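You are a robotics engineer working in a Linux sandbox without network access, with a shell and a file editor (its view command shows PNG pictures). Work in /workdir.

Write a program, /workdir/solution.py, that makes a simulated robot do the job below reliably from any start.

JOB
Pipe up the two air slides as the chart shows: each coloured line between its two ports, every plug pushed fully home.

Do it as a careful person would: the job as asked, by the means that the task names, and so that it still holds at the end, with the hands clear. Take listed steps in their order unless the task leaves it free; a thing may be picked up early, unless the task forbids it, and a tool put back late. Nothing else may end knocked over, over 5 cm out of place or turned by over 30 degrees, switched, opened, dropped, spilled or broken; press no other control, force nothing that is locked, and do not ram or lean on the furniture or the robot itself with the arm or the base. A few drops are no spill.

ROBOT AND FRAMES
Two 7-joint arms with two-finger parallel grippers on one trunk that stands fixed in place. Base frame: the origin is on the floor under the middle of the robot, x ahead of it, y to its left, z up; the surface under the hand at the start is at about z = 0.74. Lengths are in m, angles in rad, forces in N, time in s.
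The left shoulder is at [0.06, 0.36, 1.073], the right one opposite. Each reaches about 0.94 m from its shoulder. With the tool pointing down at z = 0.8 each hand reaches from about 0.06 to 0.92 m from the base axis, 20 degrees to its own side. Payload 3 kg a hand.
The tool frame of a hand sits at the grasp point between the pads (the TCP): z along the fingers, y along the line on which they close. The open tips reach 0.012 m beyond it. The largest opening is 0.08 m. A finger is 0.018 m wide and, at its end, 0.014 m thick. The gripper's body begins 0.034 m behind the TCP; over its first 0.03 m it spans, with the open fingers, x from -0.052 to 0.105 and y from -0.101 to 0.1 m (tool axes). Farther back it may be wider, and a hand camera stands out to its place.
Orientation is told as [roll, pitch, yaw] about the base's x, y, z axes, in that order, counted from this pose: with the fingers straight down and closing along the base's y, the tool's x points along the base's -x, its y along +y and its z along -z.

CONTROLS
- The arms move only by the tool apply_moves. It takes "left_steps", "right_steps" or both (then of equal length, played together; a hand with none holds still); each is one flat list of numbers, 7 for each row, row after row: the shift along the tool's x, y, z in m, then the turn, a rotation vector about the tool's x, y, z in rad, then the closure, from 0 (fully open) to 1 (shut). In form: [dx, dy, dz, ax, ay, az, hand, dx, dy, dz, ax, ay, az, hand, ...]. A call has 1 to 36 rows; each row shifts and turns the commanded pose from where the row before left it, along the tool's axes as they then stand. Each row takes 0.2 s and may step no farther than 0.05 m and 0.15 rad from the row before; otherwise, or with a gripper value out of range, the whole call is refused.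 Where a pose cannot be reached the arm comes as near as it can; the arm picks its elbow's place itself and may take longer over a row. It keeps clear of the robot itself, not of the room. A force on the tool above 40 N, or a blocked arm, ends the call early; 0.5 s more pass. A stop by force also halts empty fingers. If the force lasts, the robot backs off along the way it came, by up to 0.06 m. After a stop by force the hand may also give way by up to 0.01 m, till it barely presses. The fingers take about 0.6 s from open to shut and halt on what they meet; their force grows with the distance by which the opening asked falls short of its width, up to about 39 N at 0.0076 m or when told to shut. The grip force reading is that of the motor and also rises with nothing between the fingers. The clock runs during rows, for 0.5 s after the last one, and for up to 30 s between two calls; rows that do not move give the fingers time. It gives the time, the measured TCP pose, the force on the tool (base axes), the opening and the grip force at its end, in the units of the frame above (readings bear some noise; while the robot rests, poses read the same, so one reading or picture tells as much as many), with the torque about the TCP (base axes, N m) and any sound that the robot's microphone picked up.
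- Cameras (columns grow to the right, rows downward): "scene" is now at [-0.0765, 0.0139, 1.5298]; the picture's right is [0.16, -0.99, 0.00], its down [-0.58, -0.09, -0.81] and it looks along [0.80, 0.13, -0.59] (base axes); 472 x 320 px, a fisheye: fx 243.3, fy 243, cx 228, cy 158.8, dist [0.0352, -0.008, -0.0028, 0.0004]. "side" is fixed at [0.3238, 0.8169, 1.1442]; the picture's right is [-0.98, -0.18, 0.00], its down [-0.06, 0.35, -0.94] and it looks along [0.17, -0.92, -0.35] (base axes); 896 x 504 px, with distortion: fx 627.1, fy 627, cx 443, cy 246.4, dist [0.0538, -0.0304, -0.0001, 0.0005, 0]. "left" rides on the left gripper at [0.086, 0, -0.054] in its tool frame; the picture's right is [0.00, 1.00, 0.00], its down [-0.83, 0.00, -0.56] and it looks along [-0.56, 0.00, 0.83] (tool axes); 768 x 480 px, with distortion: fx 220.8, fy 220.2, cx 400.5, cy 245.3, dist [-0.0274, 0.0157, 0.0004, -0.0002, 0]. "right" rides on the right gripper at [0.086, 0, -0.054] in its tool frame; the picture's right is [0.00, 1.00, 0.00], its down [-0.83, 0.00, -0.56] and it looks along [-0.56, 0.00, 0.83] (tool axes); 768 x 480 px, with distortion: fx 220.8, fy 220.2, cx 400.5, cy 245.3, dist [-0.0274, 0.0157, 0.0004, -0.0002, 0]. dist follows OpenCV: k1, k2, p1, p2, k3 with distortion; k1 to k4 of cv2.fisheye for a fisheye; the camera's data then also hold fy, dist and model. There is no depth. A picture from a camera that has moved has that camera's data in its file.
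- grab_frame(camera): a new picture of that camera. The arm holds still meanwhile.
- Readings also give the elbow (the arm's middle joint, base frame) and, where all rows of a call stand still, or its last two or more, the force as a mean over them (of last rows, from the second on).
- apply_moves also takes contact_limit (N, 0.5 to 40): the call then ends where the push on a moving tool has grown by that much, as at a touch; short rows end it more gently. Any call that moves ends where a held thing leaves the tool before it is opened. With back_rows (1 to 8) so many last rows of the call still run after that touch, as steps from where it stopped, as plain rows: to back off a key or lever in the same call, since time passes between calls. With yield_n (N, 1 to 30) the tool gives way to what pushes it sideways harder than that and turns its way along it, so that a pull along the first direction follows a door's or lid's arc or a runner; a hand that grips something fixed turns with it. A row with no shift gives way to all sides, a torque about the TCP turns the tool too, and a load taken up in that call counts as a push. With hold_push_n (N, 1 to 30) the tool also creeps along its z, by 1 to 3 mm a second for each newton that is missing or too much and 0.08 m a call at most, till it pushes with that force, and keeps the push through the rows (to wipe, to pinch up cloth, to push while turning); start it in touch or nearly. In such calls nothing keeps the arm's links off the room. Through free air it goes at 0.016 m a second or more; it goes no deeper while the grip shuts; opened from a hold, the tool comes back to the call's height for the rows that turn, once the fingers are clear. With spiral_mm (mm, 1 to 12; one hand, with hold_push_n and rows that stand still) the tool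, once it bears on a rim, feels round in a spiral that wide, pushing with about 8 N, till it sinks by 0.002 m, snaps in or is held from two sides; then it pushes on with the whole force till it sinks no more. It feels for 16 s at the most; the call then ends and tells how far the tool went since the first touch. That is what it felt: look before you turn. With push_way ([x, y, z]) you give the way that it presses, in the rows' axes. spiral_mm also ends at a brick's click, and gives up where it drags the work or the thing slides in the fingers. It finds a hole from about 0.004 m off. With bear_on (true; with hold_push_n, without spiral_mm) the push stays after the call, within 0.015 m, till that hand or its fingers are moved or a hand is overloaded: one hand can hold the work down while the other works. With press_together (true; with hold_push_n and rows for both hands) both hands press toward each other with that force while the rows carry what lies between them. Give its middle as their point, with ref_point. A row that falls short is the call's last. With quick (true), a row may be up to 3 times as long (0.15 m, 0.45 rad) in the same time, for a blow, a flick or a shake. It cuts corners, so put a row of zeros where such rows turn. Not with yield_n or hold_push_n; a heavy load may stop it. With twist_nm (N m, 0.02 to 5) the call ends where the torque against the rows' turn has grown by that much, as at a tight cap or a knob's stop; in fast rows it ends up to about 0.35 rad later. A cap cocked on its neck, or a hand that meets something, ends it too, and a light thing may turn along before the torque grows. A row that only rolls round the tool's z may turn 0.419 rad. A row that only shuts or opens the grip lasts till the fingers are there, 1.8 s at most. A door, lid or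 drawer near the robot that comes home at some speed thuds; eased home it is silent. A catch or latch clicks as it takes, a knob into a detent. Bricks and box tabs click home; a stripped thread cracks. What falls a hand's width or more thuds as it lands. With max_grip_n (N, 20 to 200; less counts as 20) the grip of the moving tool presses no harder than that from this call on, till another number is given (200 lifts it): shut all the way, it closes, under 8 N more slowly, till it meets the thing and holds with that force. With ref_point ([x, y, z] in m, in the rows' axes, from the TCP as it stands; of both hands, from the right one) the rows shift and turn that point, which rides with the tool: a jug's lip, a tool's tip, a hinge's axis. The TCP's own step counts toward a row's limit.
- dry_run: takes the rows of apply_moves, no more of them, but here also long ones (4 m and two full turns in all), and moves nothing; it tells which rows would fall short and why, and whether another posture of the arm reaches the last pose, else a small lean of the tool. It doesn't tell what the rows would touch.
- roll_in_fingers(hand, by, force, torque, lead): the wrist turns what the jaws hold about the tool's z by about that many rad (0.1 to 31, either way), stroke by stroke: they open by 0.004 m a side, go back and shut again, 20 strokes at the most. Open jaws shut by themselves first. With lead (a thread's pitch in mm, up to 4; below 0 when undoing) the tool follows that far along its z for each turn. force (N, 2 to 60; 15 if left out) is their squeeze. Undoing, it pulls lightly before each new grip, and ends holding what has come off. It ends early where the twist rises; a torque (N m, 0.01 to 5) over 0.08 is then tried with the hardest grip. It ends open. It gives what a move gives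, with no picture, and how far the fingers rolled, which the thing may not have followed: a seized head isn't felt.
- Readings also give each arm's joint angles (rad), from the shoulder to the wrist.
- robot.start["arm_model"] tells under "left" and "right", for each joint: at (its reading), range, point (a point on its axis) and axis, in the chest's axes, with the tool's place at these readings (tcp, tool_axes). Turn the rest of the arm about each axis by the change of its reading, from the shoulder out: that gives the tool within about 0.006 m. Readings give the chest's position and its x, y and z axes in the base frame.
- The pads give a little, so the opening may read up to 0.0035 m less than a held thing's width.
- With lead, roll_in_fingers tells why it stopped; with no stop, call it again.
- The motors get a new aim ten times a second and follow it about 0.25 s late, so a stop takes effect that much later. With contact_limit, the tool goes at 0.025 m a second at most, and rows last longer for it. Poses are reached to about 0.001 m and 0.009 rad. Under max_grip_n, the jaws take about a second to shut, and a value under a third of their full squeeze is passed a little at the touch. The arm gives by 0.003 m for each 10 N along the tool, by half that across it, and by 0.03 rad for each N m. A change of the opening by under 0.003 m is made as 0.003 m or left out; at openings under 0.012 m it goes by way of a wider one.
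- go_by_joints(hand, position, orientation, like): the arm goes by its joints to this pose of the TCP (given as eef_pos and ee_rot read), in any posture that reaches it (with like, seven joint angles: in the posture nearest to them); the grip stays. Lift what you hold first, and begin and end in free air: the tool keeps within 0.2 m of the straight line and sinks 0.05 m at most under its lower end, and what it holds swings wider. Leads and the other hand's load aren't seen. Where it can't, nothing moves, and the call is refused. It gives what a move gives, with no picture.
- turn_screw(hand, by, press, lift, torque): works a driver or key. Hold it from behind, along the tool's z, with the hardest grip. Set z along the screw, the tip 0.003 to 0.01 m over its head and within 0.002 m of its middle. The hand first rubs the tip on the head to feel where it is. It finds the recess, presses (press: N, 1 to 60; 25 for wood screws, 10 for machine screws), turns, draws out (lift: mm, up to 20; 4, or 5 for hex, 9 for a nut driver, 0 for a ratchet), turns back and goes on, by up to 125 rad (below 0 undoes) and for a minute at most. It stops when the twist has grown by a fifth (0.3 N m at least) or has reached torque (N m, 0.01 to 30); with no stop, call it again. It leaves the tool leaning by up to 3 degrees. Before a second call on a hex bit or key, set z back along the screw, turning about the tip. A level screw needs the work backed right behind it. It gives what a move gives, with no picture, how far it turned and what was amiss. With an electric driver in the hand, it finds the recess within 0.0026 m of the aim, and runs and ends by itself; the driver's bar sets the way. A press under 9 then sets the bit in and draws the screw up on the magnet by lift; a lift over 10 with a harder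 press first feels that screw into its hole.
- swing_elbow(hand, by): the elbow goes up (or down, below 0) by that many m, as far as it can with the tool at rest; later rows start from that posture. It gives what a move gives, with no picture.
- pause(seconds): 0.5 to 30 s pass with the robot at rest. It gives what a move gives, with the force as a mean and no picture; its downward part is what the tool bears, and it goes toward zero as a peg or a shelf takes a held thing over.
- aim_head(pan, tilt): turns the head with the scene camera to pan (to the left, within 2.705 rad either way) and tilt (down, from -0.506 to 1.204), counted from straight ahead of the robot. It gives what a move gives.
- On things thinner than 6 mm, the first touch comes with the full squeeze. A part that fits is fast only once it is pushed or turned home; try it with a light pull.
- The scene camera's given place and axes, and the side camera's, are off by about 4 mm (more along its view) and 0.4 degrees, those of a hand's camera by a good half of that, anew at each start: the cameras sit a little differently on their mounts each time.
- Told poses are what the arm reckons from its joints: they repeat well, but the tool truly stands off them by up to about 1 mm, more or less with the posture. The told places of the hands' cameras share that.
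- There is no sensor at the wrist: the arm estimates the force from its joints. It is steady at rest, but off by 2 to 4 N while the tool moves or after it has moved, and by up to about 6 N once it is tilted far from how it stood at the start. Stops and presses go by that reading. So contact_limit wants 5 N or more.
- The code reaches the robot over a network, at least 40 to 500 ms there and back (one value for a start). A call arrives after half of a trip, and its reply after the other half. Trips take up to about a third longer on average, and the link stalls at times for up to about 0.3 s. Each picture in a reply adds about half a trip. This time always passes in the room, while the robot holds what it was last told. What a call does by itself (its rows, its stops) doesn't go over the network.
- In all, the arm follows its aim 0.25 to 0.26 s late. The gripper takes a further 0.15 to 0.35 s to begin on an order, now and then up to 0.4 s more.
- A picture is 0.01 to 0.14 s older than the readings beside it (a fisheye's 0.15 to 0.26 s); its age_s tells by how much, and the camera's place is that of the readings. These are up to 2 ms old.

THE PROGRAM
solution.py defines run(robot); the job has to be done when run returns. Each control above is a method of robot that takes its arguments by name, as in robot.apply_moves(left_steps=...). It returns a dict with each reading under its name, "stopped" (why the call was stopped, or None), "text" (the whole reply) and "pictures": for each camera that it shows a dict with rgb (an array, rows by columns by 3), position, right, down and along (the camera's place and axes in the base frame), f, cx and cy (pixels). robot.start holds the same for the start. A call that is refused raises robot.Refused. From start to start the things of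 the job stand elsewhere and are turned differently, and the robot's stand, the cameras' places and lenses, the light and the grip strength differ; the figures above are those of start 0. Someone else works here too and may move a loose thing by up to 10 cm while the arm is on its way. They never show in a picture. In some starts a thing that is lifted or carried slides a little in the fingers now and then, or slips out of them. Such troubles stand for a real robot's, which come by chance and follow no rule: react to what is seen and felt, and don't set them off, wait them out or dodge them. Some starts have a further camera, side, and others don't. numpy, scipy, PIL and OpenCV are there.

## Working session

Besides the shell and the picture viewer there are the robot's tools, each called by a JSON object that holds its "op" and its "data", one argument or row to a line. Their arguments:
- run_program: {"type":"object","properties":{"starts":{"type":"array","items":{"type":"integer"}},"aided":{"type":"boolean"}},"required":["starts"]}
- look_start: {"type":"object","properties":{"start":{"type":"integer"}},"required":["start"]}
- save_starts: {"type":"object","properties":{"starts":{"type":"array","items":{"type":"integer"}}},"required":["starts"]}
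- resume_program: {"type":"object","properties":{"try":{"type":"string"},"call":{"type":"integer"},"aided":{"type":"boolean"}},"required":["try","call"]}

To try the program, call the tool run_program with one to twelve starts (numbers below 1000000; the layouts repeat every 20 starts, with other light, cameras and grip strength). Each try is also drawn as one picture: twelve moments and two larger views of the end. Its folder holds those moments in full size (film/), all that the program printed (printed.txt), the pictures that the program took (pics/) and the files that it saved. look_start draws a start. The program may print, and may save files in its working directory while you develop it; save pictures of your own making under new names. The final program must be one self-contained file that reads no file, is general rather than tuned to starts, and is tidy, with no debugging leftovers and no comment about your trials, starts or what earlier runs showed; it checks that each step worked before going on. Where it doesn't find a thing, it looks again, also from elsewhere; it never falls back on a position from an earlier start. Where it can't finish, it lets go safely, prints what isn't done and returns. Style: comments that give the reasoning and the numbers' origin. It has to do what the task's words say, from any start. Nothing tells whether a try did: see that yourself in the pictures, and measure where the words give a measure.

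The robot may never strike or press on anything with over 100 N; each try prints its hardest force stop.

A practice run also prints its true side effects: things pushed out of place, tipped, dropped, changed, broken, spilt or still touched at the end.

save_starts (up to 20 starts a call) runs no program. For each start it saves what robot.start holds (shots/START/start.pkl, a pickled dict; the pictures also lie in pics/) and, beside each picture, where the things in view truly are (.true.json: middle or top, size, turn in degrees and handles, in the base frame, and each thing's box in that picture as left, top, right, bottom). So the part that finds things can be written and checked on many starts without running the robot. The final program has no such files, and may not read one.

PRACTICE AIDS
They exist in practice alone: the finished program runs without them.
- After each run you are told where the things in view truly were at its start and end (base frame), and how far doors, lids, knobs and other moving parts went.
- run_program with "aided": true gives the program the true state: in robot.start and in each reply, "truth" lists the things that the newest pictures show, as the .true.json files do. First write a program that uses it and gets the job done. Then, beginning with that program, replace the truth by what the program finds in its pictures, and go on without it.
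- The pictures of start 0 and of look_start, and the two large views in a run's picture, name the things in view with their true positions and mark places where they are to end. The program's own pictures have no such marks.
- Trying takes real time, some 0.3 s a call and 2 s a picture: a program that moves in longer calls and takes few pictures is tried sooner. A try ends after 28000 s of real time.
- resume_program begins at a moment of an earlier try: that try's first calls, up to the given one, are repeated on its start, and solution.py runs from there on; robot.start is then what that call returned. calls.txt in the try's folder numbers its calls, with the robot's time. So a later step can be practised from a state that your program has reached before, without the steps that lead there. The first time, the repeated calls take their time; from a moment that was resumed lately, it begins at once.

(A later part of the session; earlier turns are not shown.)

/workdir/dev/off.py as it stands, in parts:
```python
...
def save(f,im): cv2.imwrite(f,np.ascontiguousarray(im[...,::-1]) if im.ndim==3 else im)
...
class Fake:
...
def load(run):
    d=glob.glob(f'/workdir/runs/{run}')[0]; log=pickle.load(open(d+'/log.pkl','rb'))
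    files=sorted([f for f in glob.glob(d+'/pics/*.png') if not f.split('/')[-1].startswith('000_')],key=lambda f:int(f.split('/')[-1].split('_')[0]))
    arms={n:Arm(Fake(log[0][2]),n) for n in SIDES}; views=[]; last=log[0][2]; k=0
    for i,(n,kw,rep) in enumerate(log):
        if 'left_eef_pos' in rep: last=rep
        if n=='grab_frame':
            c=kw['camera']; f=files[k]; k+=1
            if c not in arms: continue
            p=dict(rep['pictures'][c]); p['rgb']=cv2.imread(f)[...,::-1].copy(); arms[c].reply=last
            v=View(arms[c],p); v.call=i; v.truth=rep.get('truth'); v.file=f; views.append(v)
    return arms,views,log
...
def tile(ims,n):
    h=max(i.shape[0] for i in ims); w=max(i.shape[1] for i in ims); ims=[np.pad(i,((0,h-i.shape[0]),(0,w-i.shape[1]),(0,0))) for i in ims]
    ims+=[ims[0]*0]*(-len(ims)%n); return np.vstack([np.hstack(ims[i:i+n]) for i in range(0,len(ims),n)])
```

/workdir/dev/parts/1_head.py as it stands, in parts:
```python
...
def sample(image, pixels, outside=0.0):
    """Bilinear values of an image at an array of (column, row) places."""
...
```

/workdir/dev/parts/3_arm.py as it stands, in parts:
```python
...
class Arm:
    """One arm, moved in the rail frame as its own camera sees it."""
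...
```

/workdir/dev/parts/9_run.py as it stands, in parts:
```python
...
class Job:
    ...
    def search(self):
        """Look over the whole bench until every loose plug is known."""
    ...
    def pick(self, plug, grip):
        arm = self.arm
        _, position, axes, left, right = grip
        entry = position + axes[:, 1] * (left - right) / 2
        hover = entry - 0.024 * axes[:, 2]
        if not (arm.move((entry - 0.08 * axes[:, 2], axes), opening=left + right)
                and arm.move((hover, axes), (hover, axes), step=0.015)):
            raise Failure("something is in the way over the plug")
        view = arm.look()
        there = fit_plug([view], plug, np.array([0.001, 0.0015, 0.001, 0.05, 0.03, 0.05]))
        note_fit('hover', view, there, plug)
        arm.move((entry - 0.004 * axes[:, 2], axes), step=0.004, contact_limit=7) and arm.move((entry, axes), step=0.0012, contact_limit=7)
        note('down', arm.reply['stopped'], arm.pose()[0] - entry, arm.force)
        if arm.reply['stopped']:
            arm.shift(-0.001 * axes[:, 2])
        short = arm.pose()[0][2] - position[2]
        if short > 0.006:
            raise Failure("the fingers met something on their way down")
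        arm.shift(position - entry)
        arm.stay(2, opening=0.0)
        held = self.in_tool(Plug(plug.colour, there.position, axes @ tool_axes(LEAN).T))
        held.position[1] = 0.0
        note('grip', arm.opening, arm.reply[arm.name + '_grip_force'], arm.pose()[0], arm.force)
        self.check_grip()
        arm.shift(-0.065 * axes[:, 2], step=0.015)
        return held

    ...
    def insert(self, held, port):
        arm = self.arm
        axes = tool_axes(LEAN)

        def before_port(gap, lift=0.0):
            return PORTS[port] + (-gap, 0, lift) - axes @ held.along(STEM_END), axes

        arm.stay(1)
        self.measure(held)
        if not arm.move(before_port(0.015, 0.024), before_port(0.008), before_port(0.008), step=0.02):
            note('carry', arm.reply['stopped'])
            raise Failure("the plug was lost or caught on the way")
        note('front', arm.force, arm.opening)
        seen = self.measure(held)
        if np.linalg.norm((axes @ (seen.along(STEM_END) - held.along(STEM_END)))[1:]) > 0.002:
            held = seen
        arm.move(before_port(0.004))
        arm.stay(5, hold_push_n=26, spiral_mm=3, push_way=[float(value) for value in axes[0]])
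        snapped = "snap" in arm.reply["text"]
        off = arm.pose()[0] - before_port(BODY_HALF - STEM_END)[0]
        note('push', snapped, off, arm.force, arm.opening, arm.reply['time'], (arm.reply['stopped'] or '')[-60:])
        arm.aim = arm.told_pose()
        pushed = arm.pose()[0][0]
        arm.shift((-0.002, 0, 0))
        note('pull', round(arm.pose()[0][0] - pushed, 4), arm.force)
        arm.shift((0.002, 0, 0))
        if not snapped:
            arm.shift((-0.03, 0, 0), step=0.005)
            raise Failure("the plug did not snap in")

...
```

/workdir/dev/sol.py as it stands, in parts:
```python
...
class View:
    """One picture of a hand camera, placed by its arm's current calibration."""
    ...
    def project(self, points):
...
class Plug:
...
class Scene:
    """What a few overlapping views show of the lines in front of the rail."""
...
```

```bash
cd /workdir/runs; grep -v plan 007_start0/notes.txt | cut -c1-170
```

```text
[21] cal left 2 21 [ 0.6182 -0.0403  0.7395 -0.0001] [-0.0014  0.0026 -0.0043  0.0078  0.0039  0.0028]
[38] cal right 2 20 [ 0.6186 -0.0405  0.7385  0.0004] [0.0012 0.0018 0.0036 0.0052 0.0027 0.0025]
[41] chart ['yellow', 'red', 'red', 'yellow', 'green', 'black', 'blue', 'blue', 'black', 'green']
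[48] PORT 7 right blue [-0.0334 -0.1715  0.0088] 0.3 1.26 3 ((0.02), array([0.02, 0.02]), (-0.2))
[51]   hover q 1.16 d [ 0.9 -0.5 -0.7] [-0.05  0.02 -0.01] tip [ 1.2 -0.5 -1.1] true_err [-1.8 -0.5 -1.3]
[53] down None [ 0.0006 -0.0005 -0.0002] [-2.2992  2.3008 -1.6   ]
[55] grip 0.0174 39.2 [-0.0357 -0.1729  0.0157] [-2.1993  2.1008 -1.7   ]
[58]   held q 0.64 d [ 3.  -0.6 -0.3] [-0.07  0.01  0.01] tip [ 3.  -0.1 -0.6] true_err [ 1.  -0.7 -1.5]
[59] front [-0.8996  1.1003 -0.2   ] 0.0174
[60]   held q 0.59 d [ 1.9 -0.4 -0.3] [-0.03  0.   -0.  ] tip [ 1.9 -0.5 -0.3] true_err [-0.1 -1.3 -1.1]
[62] push True [ 0.0014 -0.      0.0003] [-2.4994  1.8009 -1.8   ] 0.0172 78.6 d from two sides; the commanded pose is now the measured one
[63] pull 0.0 [ 1.0009  2.6996 -1.7   ]
[74] PORT 1 left red [-0.0758  0.1756  0.0093] 0.09 1.31 13 ((0.0), array([0.017, 0.017]), (-0.0))
[77]   hover q 1.12 d [ 1.9  0.1 -2.4] [-0.05  0.09 -0.01] tip [ 2.1 -0.  -4.6] true_err [-0.5 -0.2 -1.4]
[79] down None [ 0.0003 -0.0007 -0.0001] [ 1.2    -0.1998  0.5   ]
[81] grip 0.0174 38.9 [-0.0785  0.1747  0.0157] [ 1.3    -0.0998  0.4   ]
[84]   held q 0.81 d [ 2.5 -0.2 -1.5] [-0.09  0.16 -0.03] tip [ 2.3 -0.7 -5.6] true_err [ 1.5  0.1 -3.7]
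[85] front [-0.2998 -1.5    -0.1   ] 0.0174
[86]   held q 0.62 d [1.6 0.1 1. ] [ 0.03  0.02 -0.  ] tip [1.6 0.  0.6] true_err [ 1.3  0.2 -0.5]
[88] push True [ 0.0035  0.     -0.0009] [-1.7999 -0.4002 -0.8   ] 0.0172 115.9 d from two sides; the commanded pose is now the measured one
[89] pull -0.0001 [ 3.1001 -0.4996 -1.9   ]
[99] PORT 2 left red [-0.0665  0.0915  0.0093] -0.3 1.34 9 ((0.0), array([0.017, 0.017]), (-0.0))
[102]   hover q 1.09 d [ 2.2  0.3 -1.6] [ 0.01  0.01 -0.01] tip [ 2.1 -0.5 -1.9] true_err [-0.3 -0.7 -0.8]
[104] down stopped in row 4 (left hand): the force on the tool changed by as much as was asked; the commanded pose now lies on the row's line, as far along as the tool go
[107] grip 0.0174 39.0 [-0.0695  0.0938  0.0169] [0.6999 0.8001 0.5   ]
[110]   held q 0.86 d [ 3.1 -0.7 -2.8] [ 0.03  0.2  -0.04] tip [ 2.  -2.4 -7.9] true_err [ 1.9 -1.8 -4.4]
[111] front [ 0.6     0.3001 -0.7   ] 0.0174
[112]   held q 0.66 d [1.2 0.  0.5] [-0.01 -0.01  0.01] tip [1.2 0.2 0.6] true_err [ 0.5 -0.4 -0.4]
[114] push True [ 0.0035  0.0002 -0.    ] [-0.7998 -1.3001 -1.1   ] 0.0172 150.3 d from two sides; the commanded pose is now the measured one
[115] pull 0.0 [ 3.3002 -1.2996 -1.4   ]
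[125] PORT 3 left yellow [-0.0506  0.2983  0.0089] 0.1 1.07 5 ((0.0), array([0.017, 0.017]), (-0.0))
[128]   hover q 1.03 d [ 1.5 -0.1 -1.6] [ 0.   -0.04 -0.  ] tip [ 1.4 -0.  -0.7] true_err [-2.  -0.7 -1.2]
[130] down None [ 0.0005  0.0002 -0.0001] [ 0.3001 -0.5     0.9   ]
[132] grip 0.0174 39.1 [-0.053   0.2982  0.0159] [ 0.  -0.2  1.2]
[135]   held q 0.80 d [ 2.  -0.1  0.6] [ 0.02  0.01 -0.02] tip [ 2.1 -0.4  0.4] true_err [ 0.3 -0.3 -1.4]
[136] front [ 0.5001 -0.3999 -0.1   ] 0.0172
[137]   held q 0.79 d [ 1.1 -0.2  1. ] [-0.04  0.   -0.01] tip [ 1.1 -0.4  0.9] true_err [-0.1 -0.1  0.1]
[139] push True [ 0.0021  0.0003 -0.0005] [ 0.4     0.1001 -0.9   ] 0.0172 184.1 d from two sides; the commanded pose is now the measured one
[140] pull 0.0 [ 4.2    -0.2994 -0.8   ]
[150] PORT 0 left yellow [-0.0586  0.3798  0.0095] 0.86 1.1 3 ((0.13), array([0.024, 0.024]), (-0.5))
[153]   hover q 1.11 d [ 1.8 -2.  -3. ] [0.03 0.04 0.01] tip [ 2.6  0.3 -3.9] true_err [-0.2  0.2 -1.8]
[155] down None [0.0008 0.0006 0.0005] [ 1.1001 -0.5999 -0.6   ]
[157] grip 0.0169 39.0 [-0.0598  0.3782  0.0169] [ 0.9001 -0.3999  1.8   ]
[160]   held q 0.85 d [7.8 0.  1.6] [-0.15 -0.06 -0.02] tip [7.4 2.3 3.1] true_err [ 1.3  0.3 -1.7]
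[161] front [ 0.5001 -0.9999 -1.    ] 0.0169
[162]   held q 0.89 d [ 4.1 -0.2  2.5] [-0.11 -0.05 -0.02] tip [ 4.1 -0.8  3.8] true_err [-2.6 -0.7  0.4]
[164] push False [-0.0026 -0.0008  0.0005] [2.     0.2003 0.1   ] 0.0169 216.4 d from two sides; the commanded pose is now the measured one
[165] pull 0.0 [ 6.1     0.3008 -0.5   ]
[167] FAIL 0 the plug did not snap in
[179] PORT 9 right green [-0.0827 -0.0347  0.0083] 0.25 1.19 12 ((0.0), array([0.017, 0.017]), (-0.0))
[182]   hover q 0.89 d [ 2.  -0.1 -1. ] [ 0.02 -0.   -0.01] tip [ 2.   0.2 -0.9] true_err [-0.2 -0.3 -2.2]
[184] down None [0.0016 0.0001 0.0005] [-2.6     0.1009  0.6   ]
[186] grip 0.0172 39.1 [-0.0841 -0.0353  0.0163] [-2.3998  0.5008  0.8   ]
[189]   held q 0.58 d [-0.7  0.1  1. ] [ 0.01  0.01 -0.01] tip [-0.6 -0.4  0.7] true_err [-0.8 -0.4 -1.8]
[190] front [-1.0996  1.0004  0.    ] 0.0172
[191]   held q 0.72 d [-0.2 -0.7 -1. ] [-0.09  0.13 -0.05] tip [-0.5 -1.9 -4.3] true_err [-1.  -0.9 -3.4]
[193] push True [ 0.0025 -0.0013 -0.0049] [-6.4999  0.4023  0.8   ] 0.0172 266.5 d from two sides; the commanded pose is now the measured one
[194] pull 0.0 [-0.5998  0.5002 -1.    ]
[204] PORT 6 right blue [-0.0583 -0.0902  0.0089] 0.13 1.23 8 ((0.0), array([0.017, 0.017]), (-0.0))
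[207]   hover q 0.94 d [ 1.7 -0.2 -1.5] [-0.01  0.03 -0.01] tip [ 1.8 -0.1 -2.2] true_err [-0.9 -0.4 -2. ]
[209] down None [ 0.0003  0.     -0.0002] [-1.8     0.1006  1.8   ]
[211] grip 0.0172 38.1 [-0.061  -0.0909  0.0157] [-1.3001 -0.1995 -0.9   ]
[214]   held q 0.62 d [ 0.1 -0.1  0.9] [-0.03  0.01 -0.02] tip [ 0.2 -0.4  0.5] true_err [-0.  -0.7 -1. ]
[215] front [ 0.2001  0.1999 -1.6   ] 0.0172
[216]   held q 0.56 d [ 0.4 -0.1  0.8] [-0.02  0.01 -0.01] tip [ 0.4 -0.3  0.6] true_err [ 0.4 -0.6 -1.8]
[218] push True [ 0.003   0.0003 -0.0005] [-4.2996  1.0015 -3.7   ] 0.0172 298.8 d from two sides; the commanded pose is now the measured one
[219] pull 0.0 [-0.9991  2.5004 -3.4   ]
[230] PORT 4 left green [-0.1092  0.019   0.0076] 1.16 1.13 6 ((0.05), array([0.022, 0.022]), (-0.3))
[233]   hover q 0.97 d [ 2.1 -2.2 -0.7] [-0.01 -0.04  0.02] tip [2.4 1.2 0.2] true_err [-0.5  0.5 -1.7]
[235] down None [ 0.0002  0.0006 -0.0007] [-0.6999 -0.7001  4.2   ]
[237] grip 0.0315 2.4 [-0.1103  0.0165  0.0157] [ 0.2001 -1.1    -0.5   ]
[237] FAIL 4 the plug is not in the fingers
[245] moved 0
[252] PORT 0 left yellow [-0.0887  0.2981  0.0089] 0.57 1.12 9 ((0.0), array([0.017, 0.017]), (-0.0))
[255]   hover q 0.97 d [ 1.6 -0.7 -1.7] [ 0.02  0.03 -0.01] tip [ 1.9  0.2 -2.5] true_err [-1.   0.2 -1.3]
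[257] down None [ 0.0016 -0.0006  0.    ] [ 0.2 -0.2 -0.1]
[259] grip 0.0172 38.4 [-0.0896  0.2959  0.016 ] [ 0.3 -0.2  0. ]
[262]   held q 0.79 d [0.4 0.3 0.9] [0.02 0.02 0.  ] tip [0.2 0.5 0.3] true_err [-1.  -0.1 -1.3]
[263] front [ 1.1001 -0.3999 -0.7   ] 0.0172
[264]   held q 0.72 d [0.4 0.  0.8] [-0.    0.01  0.  ] tip [0.4 0.1 0.5] true_err [-0.1 -0.4 -0.1]
[266] push True [ 0.0029  0.0001 -0.0002] [ 0.2999  0.8    -2.    ] 0.0172 363.2 d from two sides; the commanded pose is now the measured one
[267] pull 0.0 [ 3.1998  1.2004 -1.6   ]
[277] PORT 4 left green [-0.1102  0.0152  0.0089] 1.02 1.16 7 ((0.02), array([0.02, 0.02]), (-0.2))
[280]   hover q 1.04 d [ 2.3 -1.6 -2.3] [-0.04  0.03 -0.01] tip [ 2.8  1.  -2.9] true_err [-0.4  0.8 -1.8]
[282] down None [-0.     -0.0001  0.0006] [0.3 0.1 0.3]
[284] grip 0.0172 39.2 [-0.1118  0.0126  0.0165] [ 1.3    -0.2998  0.5   ]
[287]   held q 0.52 d [-1.8  0.5  1.4] [-0.04  0.01  0.03] tip [-2.1 -0.5  1.1] true_err [-1.6 -0.4 -0.3]
[288] front [ 1.0999  1.0001 -1.4   ] 0.0172
[289]   held q 0.67 d [-0.1 -0.8 -0.2] [ 0.09  0.08 -0.02] tip [-0.2 -1.3 -2.3] true_err [ 0.  -0.4 -1.8]
[291] push True [ 0.0042 -0.0011 -0.0032] [-1.     -0.3001  0.2   ] 0.0172 397.9 d from two sides; the commanded pose is now the measured one
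[292] pull 0.0 [ 3.4001 -0.6995  0.    ]
[303] PORT 5 right black [-0.0907 -0.2413  0.0076] -0.39 0.93 11 ((0.93), array([0.022, 0.022]), (-0.3))
[306]   hover q 0.85 d [1.2 0.2 0.3] [ 0.   -0.01  0.01] tip [ 1.3 -0.1  0.6] true_err [-1.  -0.8 -1.6]
[308] down None [ 0.0006  0.0003 -0.0001] [-2.0991  2.7007  2.5   ]
[310] grip 0.0408 0.1 [-0.0929 -0.2402  0.0159] [-1.0991  2.7004 -1.4   ]
[310] FAIL 5 the plug is not in the fingers
[319] PORT 5 right black [-0.089  -0.2441  0.0086] -0.55 0.9 10 ((0.86), array([0.02, 0.02]), (-0.2))
[322]   hover q 0.85 d [ 1.3  0.2 -0.6] [-0.08  0.   -0.03] tip [ 0.8 -1.3 -0.6] true_err [-1.4 -1.3 -1.4]
[324] down None [ 0.0004 -0.0001  0.0001] [-1.2989  3.0005 -0.7   ]
[326] grip 0.0174 38.4 [-0.0913 -0.2427  0.016 ] [-1.5989  3.0006 -0.6   ]
[329]   held q 0.70 d [ 0.9 -0.4  0.6] [ 0.04 -0.03  0.01] tip [ 0.6 -0.7  1.3] true_err [-0.3 -1.  -0.7]
[330] front [-1.5996  1.1006 -0.1   ] 0.0174
[331]   held q 0.69 d [ 3.8 -0.  -2.6] [0.01 0.13 0.02] tip [ 3.6  0.5 -5.8] true_err [ 3.6 -1.2 -5.1]
[333] push False [0.0024 0.0034 0.0033] [-5.2994  1.8019  0.1   ] 0.0172 460.4 d from two sides; the commanded pose is now the measured one
[334] pull -0.0006 [-2.3993  2.0008 -0.7   ]
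[336] FAIL 5 the plug did not snap in
[346] moved 5
[346] search -0.13 {'yellow': 0, 'red': 0, 'green': 0, 'blue': 0, 'black': 1}
[363] PORT 8 right black [-0.1169 -0.3134  0.0082] -1.09 1.12 9 ((0.0), array([0.017, 0.017]), (-0.0))
[366]   hover q 0.80 d [ 1.5  0.7 -0.5] [0.   0.02 0.  ] tip [ 1.4 -0.9 -0.9] true_err [-0.9 -1.6 -1.7]
[368] down stopped in row 4 (right hand): the force on the tool changed by as much as was asked; the commanded pose now lies on the row's line, as far along as the tool g
[371] grip 0.0172 38.8 [-0.118  -0.3101  0.0167] [-1.6993  1.9006 -1.9   ]
[374]   held q 0.77 d [ 0.1 -0.4  0.3] [ 0.1 -0.   0. ] tip [-0.3 -0.3  0.4] true_err [-1.2 -1.7 -1.1]
[375] front [-3.3994  1.6012 -0.4   ] 0.0172
[376]   held q 0.74 d [ 1.2  0.3 -1.8] [0.01 0.15 0.03] tip [ 0.9  1.1 -5.5] true_err [ 0.8  0.5 -3.8]
[378] push False [0.0006 0.0027 0.004 ] [-3.1996  1.2011 -0.6   ] 0.0172 529.0 d from two sides; the commanded pose is now the measured one
[379] pull -0.001 [-1.6997  0.8006 -0.2   ]
[381] FAIL 8 the plug did not snap in
[391] moved 8
[398] PORT 8 right black [-0.095  -0.24    0.0091] -0.18 1.13 15 ((0.57), array([0.02 , 0.027]), (-0.2))
[401]   hover q 0.83 d [ 1.2 -0.  -1.1] [-0.04  0.02 -0.02] tip [ 1.1 -0.7 -1.6] true_err [-1.2 -1.2 -1.4]
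[403] down None [ 0.0008  0.0001 -0.0001] [-2.9997  0.9011  0.3   ]
[405] grip 0.0174 39.2 [-0.0975 -0.2391  0.0158] [-3.6996  1.2013  3.3   ]
[408]   held q 0.68 d [ 3.2  0.  -0.4] [ 0.05  0.01 -0.01] tip [ 2.8 -1.4 -0.7] true_err [ 1.5 -1.  -1.5]
[409] front [-2.999   2.8011  0.7   ] 0.0174
[410]   held q 0.83 d [ 2.4  0.5 -2. ] [-0.01  0.14  0.04] tip [ 2.2  1.4 -5.4] true_err [-0.1 -0.1 -3.9]
[412] push True [ 0.0034  0.002  -0.005 ] [-6.6996  1.1024 -1.3   ] 0.0172 578.7 d from two sides; the commanded pose is now the measured one
[413] pull 0.0 [-0.5993  2.1002 -2.    ]
[423] PORT 5 right black [-0.0781 -0.0294  0.0089] 0.54 1.08 9 ((0.93), array([0.022, 0.031]), (-0.3))
[426]   hover q 1.07 d [ 0.5 -0.9 -0.9] [-0.05  0.01 -0.03] tip [ 1.3 -1.3 -1. ] true_err [-1.9 -1.5 -1.5]
[428] down None [0.0011 0.0001 0.0001] [-3.2994  1.8012 -1.4   ]
[430] grip 0.0174 38.1 [-0.08   -0.0307  0.0159] [-2.1996  1.1008  1.2   ]
[433]   held q 0.74 d [0.6 0.  0.1] [-0.01  0.02 -0.02] tip [ 0.7 -0.2 -0.3] true_err [-1.2 -0.6 -1. ]
[434] front [-2.9997  0.8011 -0.4   ] 0.0174
[435]   held q 0.69 d [0.4 0.  0.3] [-0.    0.02 -0.01] tip [ 0.4 -0.3 -0.1] true_err [-1.  -0.9 -1.3]
[437] push True [0.0018 0.0006 0.0005] [-4.8996  1.2017 -0.9   ] 0.0174 611.6 d from two sides; the commanded pose is now the measured one
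[438] pull -0.0001 [-1.0992  2.3004 -1.6   ]
```

View /workdir/runs/007_start0/film.png

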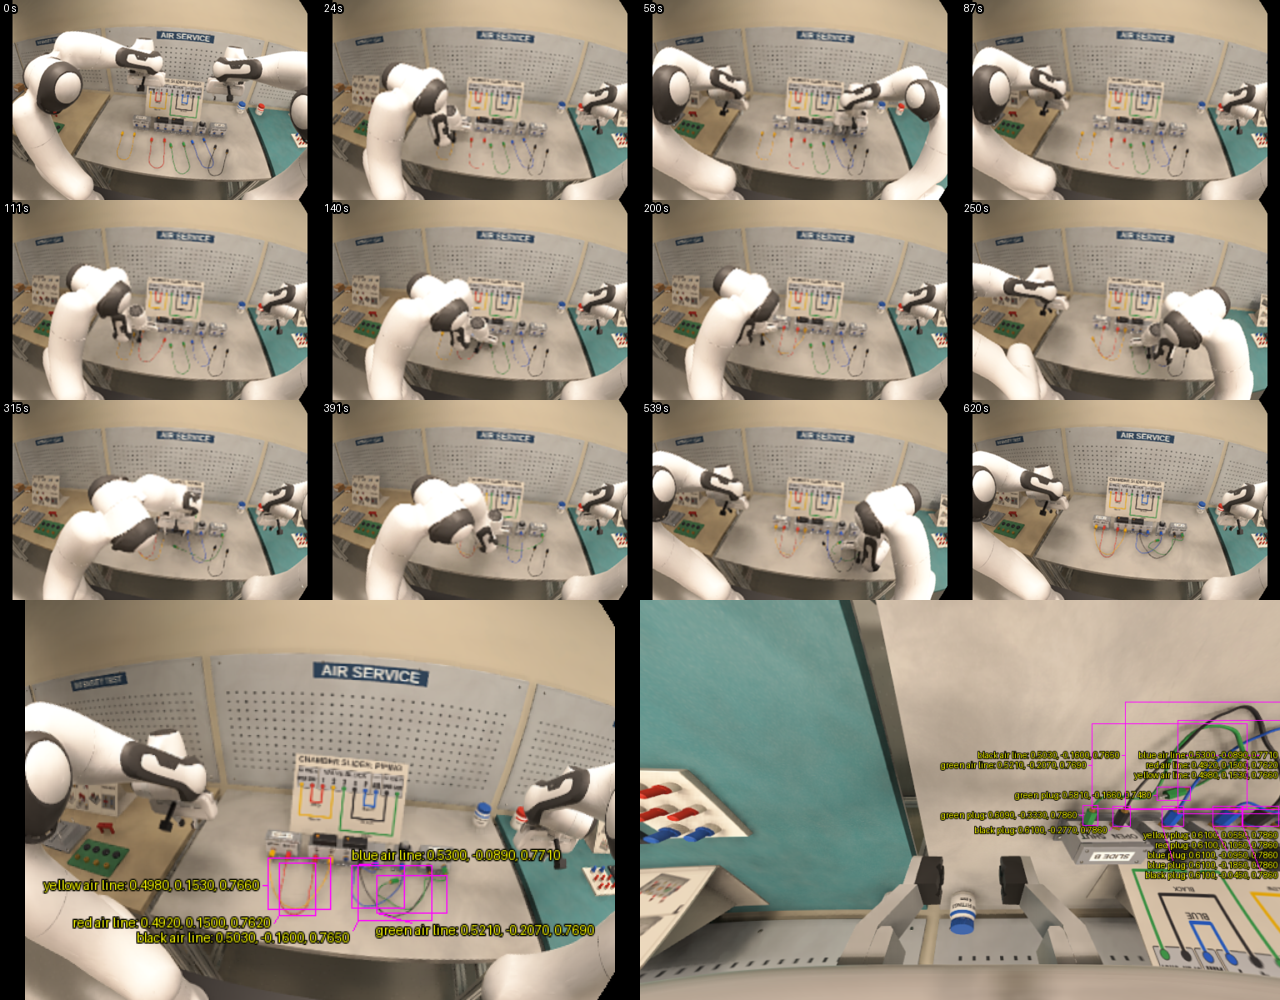

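```bash
cd /workdir/dev; cat > rs.py <<'EOF'
"""run summary: python3 rs.py 007"""
import sys,glob,pickle,numpy as np,re
np.set_printoptions(suppress=True,precision=3,linewidth=200)
for d in sorted(glob.glob(f'/workdir/runs/{sys.argv[1]}*')):
    log=pickle.load(open(d+'/log.pkl','rb')); print('==',d.split('/')[-1]); out=[]
    for i,(n,kw,rep) in enumerate(log):
        s=rep.get('stopped')
        if s and 'hold_push_n' not in kw and 'contact_limit' not in kw:
            h='left' if 'left_steps' in kw else 'right'
            out.append((i,'STOP '+s[:110]+f" {rep[h+'_eef_pos']} {rep[h+'_ee_rot']}"))
    for l in open(d+'/notes.txt'):
        if re.search(sys.argv[2] if len(sys.argv)>2 else 'FAIL|PORT|moved|search',l): out.append((int(l[1:l.index(']')]),l[l.index(']')+2:].rstrip()[:150].replace('array','')))
    for i,s in sorted(out,key=lambda x:x[0]): print(i,s)
EOF
python3 rs.py 007_start0 XXX;  python3 rs.py '007_start[451]'
```

```text
== 007_start0
237 STOP stopped in row 1 (left hand): the force on the tool passed its limit at 40 N (the readings are from after the  [0.5079, -0.0238, 0.7552] [-0.005, -0.424, 0.869]
310 STOP stopped in row 1 (right hand): the force on the tool passed its limit at 40 N (the readings are from after the [0.5258, -0.2807, 0.7544] [0.0, -0.422, -0.687]
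== 007_start14
48 PORT 7 right blue [-0.0458 -0.0913  0.0084] -0.11 1.21 5 ((0.01), ([0.015, 0.017]), (-0.0))
73 PORT 6 right blue [-0.0332 -0.0079  0.0092] 0.07 1.19 2 ((0.02), ([0.017, 0.014]), (-0.0))
90 FAIL 6 the plug did not snap in
101 PORT 8 right black [-0.0578 -0.2931  0.0092] 0.5 1.1 6 ((0.02), ([0.02, 0.02]), (-0.2))
118 FAIL 8 the plug did not snap in
130 PORT 1 left red [-0.1069  0.0935  0.0082] -0.25 1.4 15 ((0.0), ([0.017, 0.017]), (-0.0))
148 search -0.13 {'yellow': 2, 'red': 1, 'green': 2, 'blue': 0, 'black': 2}
158 search -0.13 {'yellow': 2, 'red': 1, 'green': 2, 'blue': 1, 'black': 1}
176 PORT 9 right green [-0.0422 -0.05    0.0079] -0.08 1.1 4 ((0.0), ([0.017, 0.017]), (-0.0))
201 moved 4
208 PORT 2 left red [-0.1128 -0.0412  0.0084] -1.02 1.35 15 ((0.41), ([0.023, 0.025]), (-0.4))
234 PORT 6 right blue [-0.0744 -0.0612  0.0093] 0.3 1.22 9 ((0.0), ([0.017, 0.017]), (-0.0))
262 PORT 4 left green [-0.0942  0.0254  0.0076] 1.19 1.16 2 ((0.25), ([0.026, 0.026]), (-0.7))
269 FAIL 4 the plug is not in the fingers
278 PORT 3 left yellow [-0.0952  0.2895  0.0085] -0.3 1.13 15 ((0.0), ([0.017, 0.017]), (-0.0))
303 PORT 0 left yellow [-0.0706  0.3617  0.009 ] 0.86 1.12 4 ((0.08), ([0.023, 0.023]), (-0.4))
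336 PORT 4 left green [-0.1139  0.035   0.0083] 1.46 1.15 9 None
351 PORT 4 left green [-0.1138  0.0348  0.0081] 1.45 1.18 9 None
359 PORT 5 right black [-0.0901 -0.1984  0.0072] 0.06 1.14 15 ((0.08), ([0.017, 0.013]), (-0.0))
376 FAIL 5 the plug did not snap in
386 moved 5
386 search -0.13 {'yellow': 0, 'red': 0, 'green': 1, 'blue': 0, 'black': 1}
404 PORT 5 left black [-0.0931 -0.0018  0.0081] 0.31 1.16 13 ((0.0), ([0.017, 0.017]), (-0.0))
409 FAIL 5 the fingers met something on their way down
419 PORT 8 right black [-0.0799 -0.2486  0.0084] -0.69 1.06 6 ((0.44), ([0.02 , 0.016]), (0.2))
446 PORT 5 left black [-0.0924 -0.0022  0.0079] 0.56 1.18 10 ((0.01), ([0.019, 0.019]), (-0.1))
451 FAIL 5 the fingers met something on their way down
== 007_start4
48 PORT 7 right blue [-0.0625 -0.1649  0.0088] 0.22 1.25 9 ((0.0), ([0.017, 0.017]), (-0.0))
73 PORT 9 right green [-0.0484 -0.0387  0.0078] -0.02 1.21 5 ((0.0), ([0.017, 0.017]), (-0.0))
90 FAIL 9 the plug did not snap in
102 PORT 1 left red [-0.0759  0.184   0.0087] -0.32 1.37 11 ((0.0), ([0.017, 0.017]), (-0.0))
120 search -0.13 {'yellow': 2, 'red': 1, 'green': 1, 'blue': 1, 'black': 2}
130 search -0.13 {'yellow': 2, 'red': 1, 'green': 1, 'blue': 1, 'black': 2}
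148 PORT 6 right blue [-0.0791 -0.0814  0.0088] 0.14 1.25 12 ((0.0), ([0.017, 0.017]), (-0.0))
174 PORT 2 left red [-0.1015  0.1032  0.0086] -0.44 1.35 15 ((0.0), ([0.017, 0.017]), (-0.0))
199 PORT 4 left green [-0.0592  0.0045  0.0088] 0.77 1.19 4 ((0.1), ([0.023, 0.02 ]), (-0.4))
204 FAIL 4 the fingers met something on their way down
213 PORT 3 left yellow [-0.0746  0.2858  0.0082] -0.44 1.12 9 ((0.0), ([0.017, 0.017]), (-0.0))
239 PORT 0 left yellow [-0.037   0.3571  0.0087] 0.76 1.13 1 ((0.25), ([0.026, 0.026]), (-0.7))
246 FAIL 0 the plug is not in the fingers
255 PORT 4 left green [-0.0585  0.0033  0.0078] 0.76 1.21 4 ((0.1), ([0.023, 0.019]), (-0.4))
260 FAIL 4 the fingers met something on their way down
269 PORT 0 left yellow [-0.0381  0.3385  0.0086] 0.72 1.13 1 ((0.25), ([0.026, 0.026]), (-0.7))
276 FAIL 0 the plug is not in the fingers
286 PORT 9 right green [-0.096  -0.2963  0.0093] -0.39 1.19 15 ((0.01), ([0.019, 0.019]), (-0.1))
303 FAIL 9 the plug did not snap in
314 PORT 9 right green [-0.0957 -0.294   0.0083] -0.14 1.22 15 ((0.06), ([0.022, 0.022]), (-0.3))
322 STOP stopped in row 5 (right hand): the held thing left the tool; the commanded pose is now the measured one [0.5477, -0.3215, 0.8139] [-0.003, -0.417, -0.438]
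323 FAIL 9 the plug is not in the fingers
332 moved 0
338 PORT 0 left yellow [-0.0413  0.4367  0.0089] 0.96 1.14 0 None
345 PORT 4 left green [-0.0613 -0.0045  0.0086] 0.89 1.21 3 ((0.93), ([0.024, 0.02 ]), (-0.5))
350 FAIL 4 the fingers met something on their way down
360 PORT 5 right black [-0.1076 -0.2505  0.0077] 0.31 1.13 15 ((0.08), ([0.023, 0.023]), (0.4))
385 PORT 8 right black [-0.0803 -0.3241  0.0087] -0.97 1.0 5 ((1.0), ([0.018, 0.022]), (0.3))
402 FAIL 8 the plug did not snap in
412 moved 8
== 007_start5
49 PORT 1 left red [-0.0659  0.1921  0.0085] 0.33 1.38 9 ((0.0), ([0.017, 0.017]), (-0.0))
74 PORT 2 left red [-0.0353  0.1122  0.0093] -0.03 1.36 2 ((0.0), ([0.017, 0.017]), (-0.0))
99 PORT 6 left blue [-0.0722 -0.1012  0.0093] 0.25 1.27 11 ((0.18), ([0.02 , 0.017]), (0.2))
104 FAIL 6 the fingers met something on their way down
113 PORT 3 left yellow [-0.1078  0.2863  0.0089] -0.67 1.13 15 ((0.0), ([0.017, 0.017]), (-0.0))
138 PORT 0 left yellow [-0.0535  0.3439  0.0085] 0.73 1.13 3 ((0.13), ([0.024, 0.024]), (-0.5))
163 PORT 4 left green [-0.1006  0.0601  0.0084] 0.29 1.24 15 ((0.0), ([0.017, 0.017]), (-0.0))
189 PORT 7 right blue [-0.0514 -0.1848  0.0093] 0.25 1.29 6 ((0.0), ([0.017, 0.017]), (-0.0))
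215 PORT 6 left blue [-0.0694 -0.099   0.0087] 0.06 1.27 10 ((0.46), ([0.021, 0.013]), (-0.0))
220 FAIL 6 the fingers met something on their way down
230 PORT 8 right black [-0.0867 -0.3112  0.0103] 0.08 1.14 15 ((0.0), ([0.017, 0.017]), (-0.0))
247 FAIL 8 the plug did not snap in
259 PORT 6 left blue [-0.0701 -0.0993  0.0084] 0.01 1.3 11 ((0.38), ([0.022, 0.015]), (0.1))
264 FAIL 6 the fingers met something on their way down
273 moved 8
281 PORT 6 left blue [-0.0698 -0.099   0.0085] 0.06 1.28 10 ((0.31), ([0.021, 0.015]), (0.1))
286 FAIL 6 the fingers met something on their way down
296 PORT 9 right green [-0.0672 -0.0284  0.0088] 0.05 1.17 9 ((0.0), ([0.017, 0.017]), (-0.0))
301 FAIL 9 the fingers met something on their way down
303 search -0.13 {'yellow': 0, 'red': 0, 'green': 1, 'blue': 1, 'black': 1}
320 PORT 8 right black [-0.0935 -0.2464  0.0094] 0.24 0.94 15 ((0.7), ([0.02 , 0.024]), (0.5))
325 FAIL 8 the fingers met something on their way down
334 PORT 9 right green [-0.0669 -0.0287  0.0088] 0.05 1.14 9 ((0.0), ([0.017, 0.017]), (-0.0))
339 FAIL 9 the fingers met something on their way down
341 search -0.13 {'yellow': 0, 'red': 0, 'green': 1, 'blue': 1, 'black': 1}
359 PORT 6 left blue [-0.0679 -0.0982  0.0087] 0.03 1.31 10 ((0.4), ([0.021, 0.016]), (0.2))
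364 FAIL 6 the fingers met something on their way down
374 PORT 8 right black [-0.0931 -0.2462  0.0094] 0.24 0.94 15 ((0.71), ([0.02 , 0.024]), (0.5))
379 FAIL 8 the fingers met something on their way down
388 PORT 5 right black [-0.0856 -0.2197  0.0094] -0.12 0.96 12 ((2.27), ([0.026, 0.033]), (0.7))
393 FAIL 5 the fingers met something on their way down
```

```bash
cd /workdir/dev; python3 - <<'EOF'
import pickle,numpy as np,glob
np.set_printoptions(suppress=True,precision=4,linewidth=200)
log=pickle.load(open('../runs/007_start0/log.pkl','rb'))
last=None
for i,(n,kw,rep) in enumerate(log):
    if i>285 and n=='grab_frame':
        g=[t['centre'] for t in rep['truth'] if t['name']=='green plug' and t['centre'][1]>-0.3]
        if g and g!=last: print(i,g); last=g
    if 'heard' in rep.get('text','') : print(i,[l for l in rep['text'].split('\n') if 'heard' in l],end=' ')
print()
for d in sorted(glob.glob('../runs/007*')):
    log=pickle.load(open(d+'/log.pkl','rb')); prev=None
    for i,(n,kw,rep) in enumerate(log):
        if n=='apply_moves':
            h='left' if 'left_steps' in kw else 'right'
            if 'contact_limit' in kw and rep['stopped']: print(d[-3:],i,h,rep['stopped'][:17],rep[h+'_eef_pos'],prev[h+'_ft_force'],rep[h+'_ft_force'],rep[h+'_joint angles'])
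            prev=rep
print(log[62][2]['stopped'])
EOF
python3 rs.py '007_start[451]' 'push False'
```

```text
62 ['heard: snap'] 88 ['heard: snap'] 114 ['heard: snap'] 139 ['heard: snap'] 193 ['heard: snap'] 218 ['heard: snap'] 266 ['heard: snap'] 287 [[0.494, -0.042, 0.807]]
289 [[0.587, 0.004, 0.787]]
291 ['heard: snap'] 298 [[0.61, 0.005, 0.786]]
338 ['heard: pop'] 342 [[0.548, -0.171, 0.758]]
344 [[0.553, -0.174, 0.758]]
346 [[0.549, -0.174, 0.754]]
348 [[0.565, -0.181, 0.748]]
410 [[0.572, -0.176, 0.748]]
412 ['heard: snap'] 418 [[0.576, -0.169, 0.748]]
433 [[0.573, -0.17, 0.748]]
435 [[0.578, -0.166, 0.748]]
437 ['heard: snap'] 
rt0 104 left stopped in row 4  [0.5485, 0.0537, 0.7553] [0.9, 0.3, 0.6] [0.4, 0.1, -0.1] [0.838, 0.705, -0.408, 2.161, -1.031, -0.169, 1.328]
rt0 368 right stopped in row 4  [0.5007, -0.3506, 0.7544] [-1.3, 1.5, -0.5] [-1.7, 2.0, -1.8] [0.929, 0.627, -0.766, 2.594, -0.349, -0.023, 1.717]
t14 92 right stopped in row 11 [0.5193, -0.0435, 0.7575] [1.1, 0.9, -1.5] [0.0, -2.8, 3.6] [1.052, 0.677, -0.515, 2.239, -0.89, -0.07, 1.587]
t14 120 right stopped in row 11 [0.5195, -0.229, 0.7617] [2.4, 0.0, 0.0] [1.8, -1.5, 0.9] [0.332, 0.562, 0.112, 2.559, 0.567, -0.424, -0.161]
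t14 239 right stopped in row 4  [0.5398, -0.0523, 0.7552] [1.2, 0.5, 0.9] [-1.0, -1.6, 1.9] [0.74, 0.709, 0.049, 2.112, 1.309, -0.225, -0.88]
t14 408 left stopped in row 4  [0.5165, 0.0296, 0.7709] [0.1, 0.1, -2.1] [0.2, -0.8, -1.0] [2.623, -1.339, -1.89, 2.152, -1.948, 1.34, 2.021]
t14 450 left stopped in row 4  [0.5188, 0.0256, 0.7709] [-0.1, -0.4, -1.6] [-0.7, 0.9, -0.6] [2.59, -1.639, -1.758, 2.129, -2.098, 1.649, 2.07]
rt4 203 left stopped in row 3  [0.5999, -0.0054, 0.771] [-0.5, 0.6, 0.9] [0.9, 0.6, 1.7] [0.962, 0.768, -0.358, 1.915, -0.403, 0.318, 1.461]
rt4 218 left stopped in row 4  [0.5915, 0.2476, 0.755] [0.6, 1.0, 1.0] [-2.2, 0.3, 2.7] [-0.12, 0.653, 0.339, 2.386, 0.243, -0.279, -0.581]
rt4 259 left stopped in row 3  [0.5999, -0.0065, 0.7705] [-0.1, 0.7, 0.9] [-0.6, -1.5, 2.3] [1.388, 0.97, -0.728, 1.902, 0.546, 0.337, 0.801]
rt4 349 left stopped in row 3  [0.595, -0.0148, 0.7706] [0.0, 1.1, 0.1] [-0.2, 0.2, 0.3] [1.48, 1.044, -0.813, 1.871, 0.712, 0.417, 0.742]
rt5 103 left stopped in row 4  [0.6381, 0.0568, 0.7709] [-0.3, -0.5, -1.3] [0.2, 0.5, 0.5] [0.66, 0.738, -0.178, 1.892, -0.766, 0.356, 1.7]
rt5 219 left stopped in row 3  [0.638, 0.0709, 0.7707] [-0.6, 0.0, -0.3] [0.1, -0.8, 0.4] [0.927, 0.785, -0.419, 2.033, 0.136, 0.044, 0.606]
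rt5 249 right stopped in row 10 [0.6214, -0.179, 0.7687] [0.5, -0.2, -0.8] [0.0, -0.7, 0.6] [0.625, 0.668, -0.218, 2.239, 0.363, -0.147, 0.103]
rt5 263 left stopped in row 5  [0.6385, 0.0689, 0.7706] [-0.7, 0.3, 0.1] [-0.2, 0.1, 2.6] [0.997, 0.812, -0.463, 2.016, 0.337, 0.068, 0.489]
rt5 285 left stopped in row 4  [0.6366, 0.0673, 0.7704] [-0.6, -0.8, 0.5] [-0.9, -0.3, 0.1] [1.061, 0.834, -0.517, 2.002, 0.398, 0.113, 0.518]
rt5 363 left stopped in row 5  [0.6376, 0.0671, 0.7703] [-0.6, -0.6, 0.0] [-0.1, 0.3, 0.0] [1.175, 0.897, -0.614, 1.967, 0.63, 0.178, 0.436]
None
== 007_start14
87 push False [0.0015 0.0033 0.0022] [-4.4042 -2.6931  0.5   ] 0.0172 101.8 d from two sides; the commanded pose is now the measured one
115 push False [0.0016 0.0002 0.0031] [-5.2062 -3.9919  3.1   ] 0.0172 142.1 d from two sides; the commanded pose is now the measured one
373 push False [-0.0006  0.0022  0.0027] [-1.5023 -1.4977 -1.9   ] 0.0172 457.7 d from two sides; the commanded pose is now the measured one
== 007_start4
87 push False [-0.0016  0.0008  0.003 ] [-6.6001  0.3985  0.7   ] 0.0171 130.5 d from two sides; the commanded pose is now the measured one
300 push False [-0.0009  0.0008 -0.0037] [-2.2001  0.2995 -3.1   ] 0.0171 447.8 d from two sides; the commanded pose is now the measured one
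322 STOP stopped in row 5 (right hand): the held thing left the tool; the commanded pose is now the measured one [0.5477, -0.3215, 0.8139] [-0.003, -0.417, -0.438]
399 push False [ 0.0019  0.0027 -0.0013] [-3.7002  0.8991 -0.6   ] 0.0168 603.4 d from two sides; the commanded pose is now the measured one
== 007_start5
244 push False [-0.0092 -0.003  -0.0084] [-9.8053 -0.8403  0.5   ] 0.0171 310.4
```

```bash
cd /workdir/dev; python3 - <<'EOF'
import pickle,numpy as np,glob
log=pickle.load(open('../runs/007_start5/log.pkl','rb'))
for i in list(range(93,107))+list(range(294,303)):
    n,kw,rep=log[i]
    if n=='grab_frame': continue
    h='left' if 'left_steps' in kw else 'right'
    extra=[l for l in rep['text'].split('\n') if not l.startswith(('left_','right_','time','chest','head'))]
    print(i,n,h,len(kw[h+'_steps'])//7,rep.get(h+'_eef_pos'),rep.get(h+'_ee_rot'),rep.get(h+'_joint angles'),str(extra)[:420])
print(log[93][2].keys())
for j in log[0][2]['arm_model']['left']['joints'] if 'joints' in log[0][2]['arm_model']['left'] else [log[0][2]['arm_model']['left']]: print(j)
EOF
```

```text
93 apply_moves left 7 [0.7046, 0.0121, 0.8745] [0.003, 0.375, 0.002] [0.293, 1.239, 0.452, 0.606, -0.244, 1.674, 0.541] ['left hand out of reach, approached as far as the arm can: row 6 (row 6: the arm is stretched; short by 0.006 m and 0.017 rad)', "left joints allow a turn about the tool's z of: [4.189, -1.571]"]
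95 apply_moves left 4 [0.7045, 0.0085, 0.8745] [0.002, 0.375, 0.003] [0.34, 1.332, 0.459, 0.422, -0.264, 1.754, 0.532] ['left hand out of reach, approached as far as the arm can: row 1 (row 1: the arm is stretched; short by 0.031 m and 0.0 rad)', "left joints allow a turn about the tool's z of: [4.189, -1.571]"]
97 apply_moves left 3 [0.6434, 0.0586, 0.8722] [0.002, 0.374, 0.003] [0.152, 0.805, 0.382, 1.405, -0.11, 1.312, 0.518] ["left joints allow a turn about the tool's z of: [4.538, -1.745]"]
99 dry_run left 7 None None None ['every row is in reach']
100 apply_moves left 7 [0.6143, 0.0469, 0.8261] [-0.011, -0.436, 0.459] [0.668, 0.578, -0.14, 1.993, -0.74, 0.435, 1.674] ["left joints allow a turn about the tool's z of: [5.585, -1.571]"]
101 apply_moves left 5 [0.6353, 0.0562, 0.7749] [-0.01, -0.445, 0.457] [0.661, 0.724, -0.176, 1.904, -0.77, 0.36, 1.703] ["left joints allow a turn about the tool's z of: [5.585, -1.571]"]
103 apply_moves left 5 [0.6381, 0.0568, 0.7709] [-0.013, -0.443, 0.457] [0.66, 0.738, -0.178, 1.892, -0.766, 0.356, 1.7] ["left joints allow a turn about the tool's z of: [5.585, -1.571]", "stopped in row 4 (left hand): the force on the tool changed by as much as was asked; the commanded pose now lies on the row's line, as far along as the tool got"]
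104 apply_moves left 1 [0.6369, 0.0574, 0.771] [-0.012, -0.445, 0.457] [0.661, 0.735, -0.18, 1.897, -0.77, 0.353, 1.703] ["left joints allow a turn about the tool's z of: [5.585, -1.571]"]
105 apply_moves left 2 [0.6371, 0.0576, 0.771] [-0.011, -0.443, 0.457] [0.661, 0.735, -0.18, 1.897, -0.768, 0.354, 1.702] ["left joints allow a turn about the tool's z of: [5.585, -1.571]"]
106 apply_moves left 5 [0.6028, 0.0414, 0.8507] [-0.01, -0.445, 0.457] [0.696, 0.508, -0.145, 2.037, -0.73, 0.464, 1.67] ["left joints allow a turn about the tool's z of: [5.585, -1.571]"]
294 apply_moves right 3 [0.6288, -0.0209, 0.8853] [0.002, 0.352, 0.011] [0.819, 0.801, -0.449, 1.389, 0.475, 1.374, 0.251] ["right joints allow a turn about the tool's z of: [1.92, -4.189]"]
296 dry_run right 6 None None None ['every row is in reach']
297 apply_moves right 6 [0.5994, -0.0257, 0.8377] [0.004, -0.463, 0.056] [1.206, 0.651, -0.572, 2.138, 0.419, 0.082, 0.325] ["right joints allow a turn about the tool's z of: [2.269, -5.061]"]
298 apply_moves right 5 [0.6243, -0.0238, 0.7879] [0.002, -0.463, 0.06] [1.07, 0.792, -0.457, 2.011, 0.433, 0.04, 0.305] ["right joints allow a turn about the tool's z of: [2.269, -5.236]"]
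300 apply_moves right 6 [0.6335, -0.0231, 0.7696] [0.002, -0.463, 0.06] [1.03, 0.845, -0.428, 1.96, 0.433, 0.031, 0.302] ["right joints allow a turn about the tool's z of: [2.269, -5.236]"]
301 apply_moves right 4 [0.6348, -0.0231, 0.7684] [0.0, -0.463, 0.06] [1.026, 0.85, -0.428, 1.955, 0.433, 0.031, 0.304] ["right joints allow a turn about the tool's z of: [2.269, -5.236]"]
302 apply_moves right 2 [0.6349, -0.0231, 0.7684] [0.0, -0.465, 0.059] [1.028, 0.852, -0.428, 1.953, 0.433, 0.031, 0.304] ["right joints allow a turn about the tool's z of: [2.269, -5.236]"]
dict_keys(['stopped', 'text', 'time', 'left_eef_pos', 'left_ee_rot', 'left_ft_force', 'left_wrist_torque', 'left_gripper_width', 'left_grip_force', 'left_joint angles', 'left_elbow', 'left hand out of reach, approached as far as the arm can', 'right_eef_pos', 'right_ee_rot', 'right_ft_force', 'right_wrist_torque', 'right_gripper_width', 'right_grip_force', 'right_joint angles', 'right_elbow', "left joints allow a turn about the tool's z of", 'chest position', 'chest axes', 'head pan, tilt', 'truth', 'pictures'])
{'at': [0.07261, -0.17733, -0.03072, 2.25828, -0.00646, 1.06029, 0.04416], 'range': [[-2.86234, 2.86234], [-1.72788, 1.72788], [-2.86234, 2.86234], [0.10472, 3.03687], [-2.86234, 2.86234], [-0.57596, 3.12414], [-3.64774, 2.07694]], 'point': [[0.06, 0.36, 0.0], [0.06, 0.36, 0.0], [0.0044, 0.364, 0.311], [0.0855, 0.3607, 0.3256], [0.4606, 0.3442, 0.2101], [0.4606, 0.3442, 0.2101], [0.5485, 0.3402, 0.1031]], 'axis': [[0.0, 0.0, -1.0], [0.0725, 0.9974, 0.0], [0.176, -0.0128, -0.9843], [0.0423, 0.9991, -0.0054], [-0.8718, 0.0396, 0.4883], [0.0455, 0.999, 0.0003], [-0.0004, -0.0003, 1.0]], 'slides': [False, False, False, False, False, False, False], 'tcp': [0.5485, 0.3402, 0.0031], 'tool_axes': [[-1.0, 0.0013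, -0.0004], [0.0013, 1.0, 0.0003], [0.0004, 0.0003, -1.0]]}
```

```bash
cd /workdir/dev; cat >> off.py <<'EOF'
class Run:
    def __init__(s,run):
        s.d=d=glob.glob(f'/workdir/runs/{run}')[0]; s.log=pickle.load(open(d+'/log.pkl','rb')); s.ev=pickle.load(open(d+'/events.pkl','rb'))
        files=sorted([f for f in glob.glob(d+'/pics/*.png') if not f.split('/')[-1].startswith('000_')],key=lambda f:int(f.split('/')[-1].split('_')[0]))
        s.calls=[i for i,l in enumerate(s.log) if l[0]=='grab_frame']; s.files=dict(zip(s.calls,files[-len(s.calls):]))
    def view(s,call,arm=None):
        c=s.log[call][1]['camera']
        if arm is None: arm=min([e for e in s.ev if e['arm']['name']==c],key=lambda e:abs(e['call']-call))['arm']
        a=Arm(Fake(s.log[0][2]),c); a.rail,a.mount,a.bias=arm['rail'],arm['mount'],arm['bias']
        a.reply=next(l[2] for l in s.log[call::-1] if 'left_eef_pos' in l[2])
        p=dict(s.log[call][2]['pictures'][c]); p['rgb']=cv2.imread(s.files[call])[...,::-1].copy()
        v=View(a,p); v.call=call; v.truth=s.log[call][2].get('truth'); return v
    def scene(s,call):
        e=[e for e in s.ev if e['kind']=='scene' and e['call']<=call][-1]
        k=[c for c in s.calls if c<=e['call']][-e['n']:]
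        return Scene([s.view(c,e['arm']) for c in k]),e
def P(d):
    p=Plug(d['colour'],d['position'],d['axes'],d['quality']); p.tube=d['tube']; return p
def ortho(v,y0,z=0.02,w=0.5,x0=0.03,h=0.3,res=0.001):
    X,Y=np.mgrid[0:int(h/res),0:int(w/res)]*res; pts=np.dstack([x0-X,y0+w/2-Y,0*X+z])
    return (255*np.clip(sample(v.balanced,v.project(pts))*0.8,0,1)**0.7).astype(np.uint8)
def label(im,t):
    im=np.ascontiguousarray(im); cv2.putText(im,str(t),(3,14),0,0.5,(255,0,255),1,cv2.LINE_AA); return im
EOF
cat > seq.py <<'EOF'
from off import *
import sys
r=Run(sys.argv[1]); a,b=int(sys.argv[2]),int(sys.argv[3]); ims=[]
for e in r.ev:
    if e['kind']=='scene' and a<=e['call']<=b and e['n']<=3:
        v=r.view(e['call']); ims.append(label(ortho(v,v.position[1],res=0.0013),f"{e['call']} y={v.position[1]:.2f}"))
save('a.png',tile(ims,4))
EOF
python3 seq.py 007_start0 0 500
```

```text
(no output)
```

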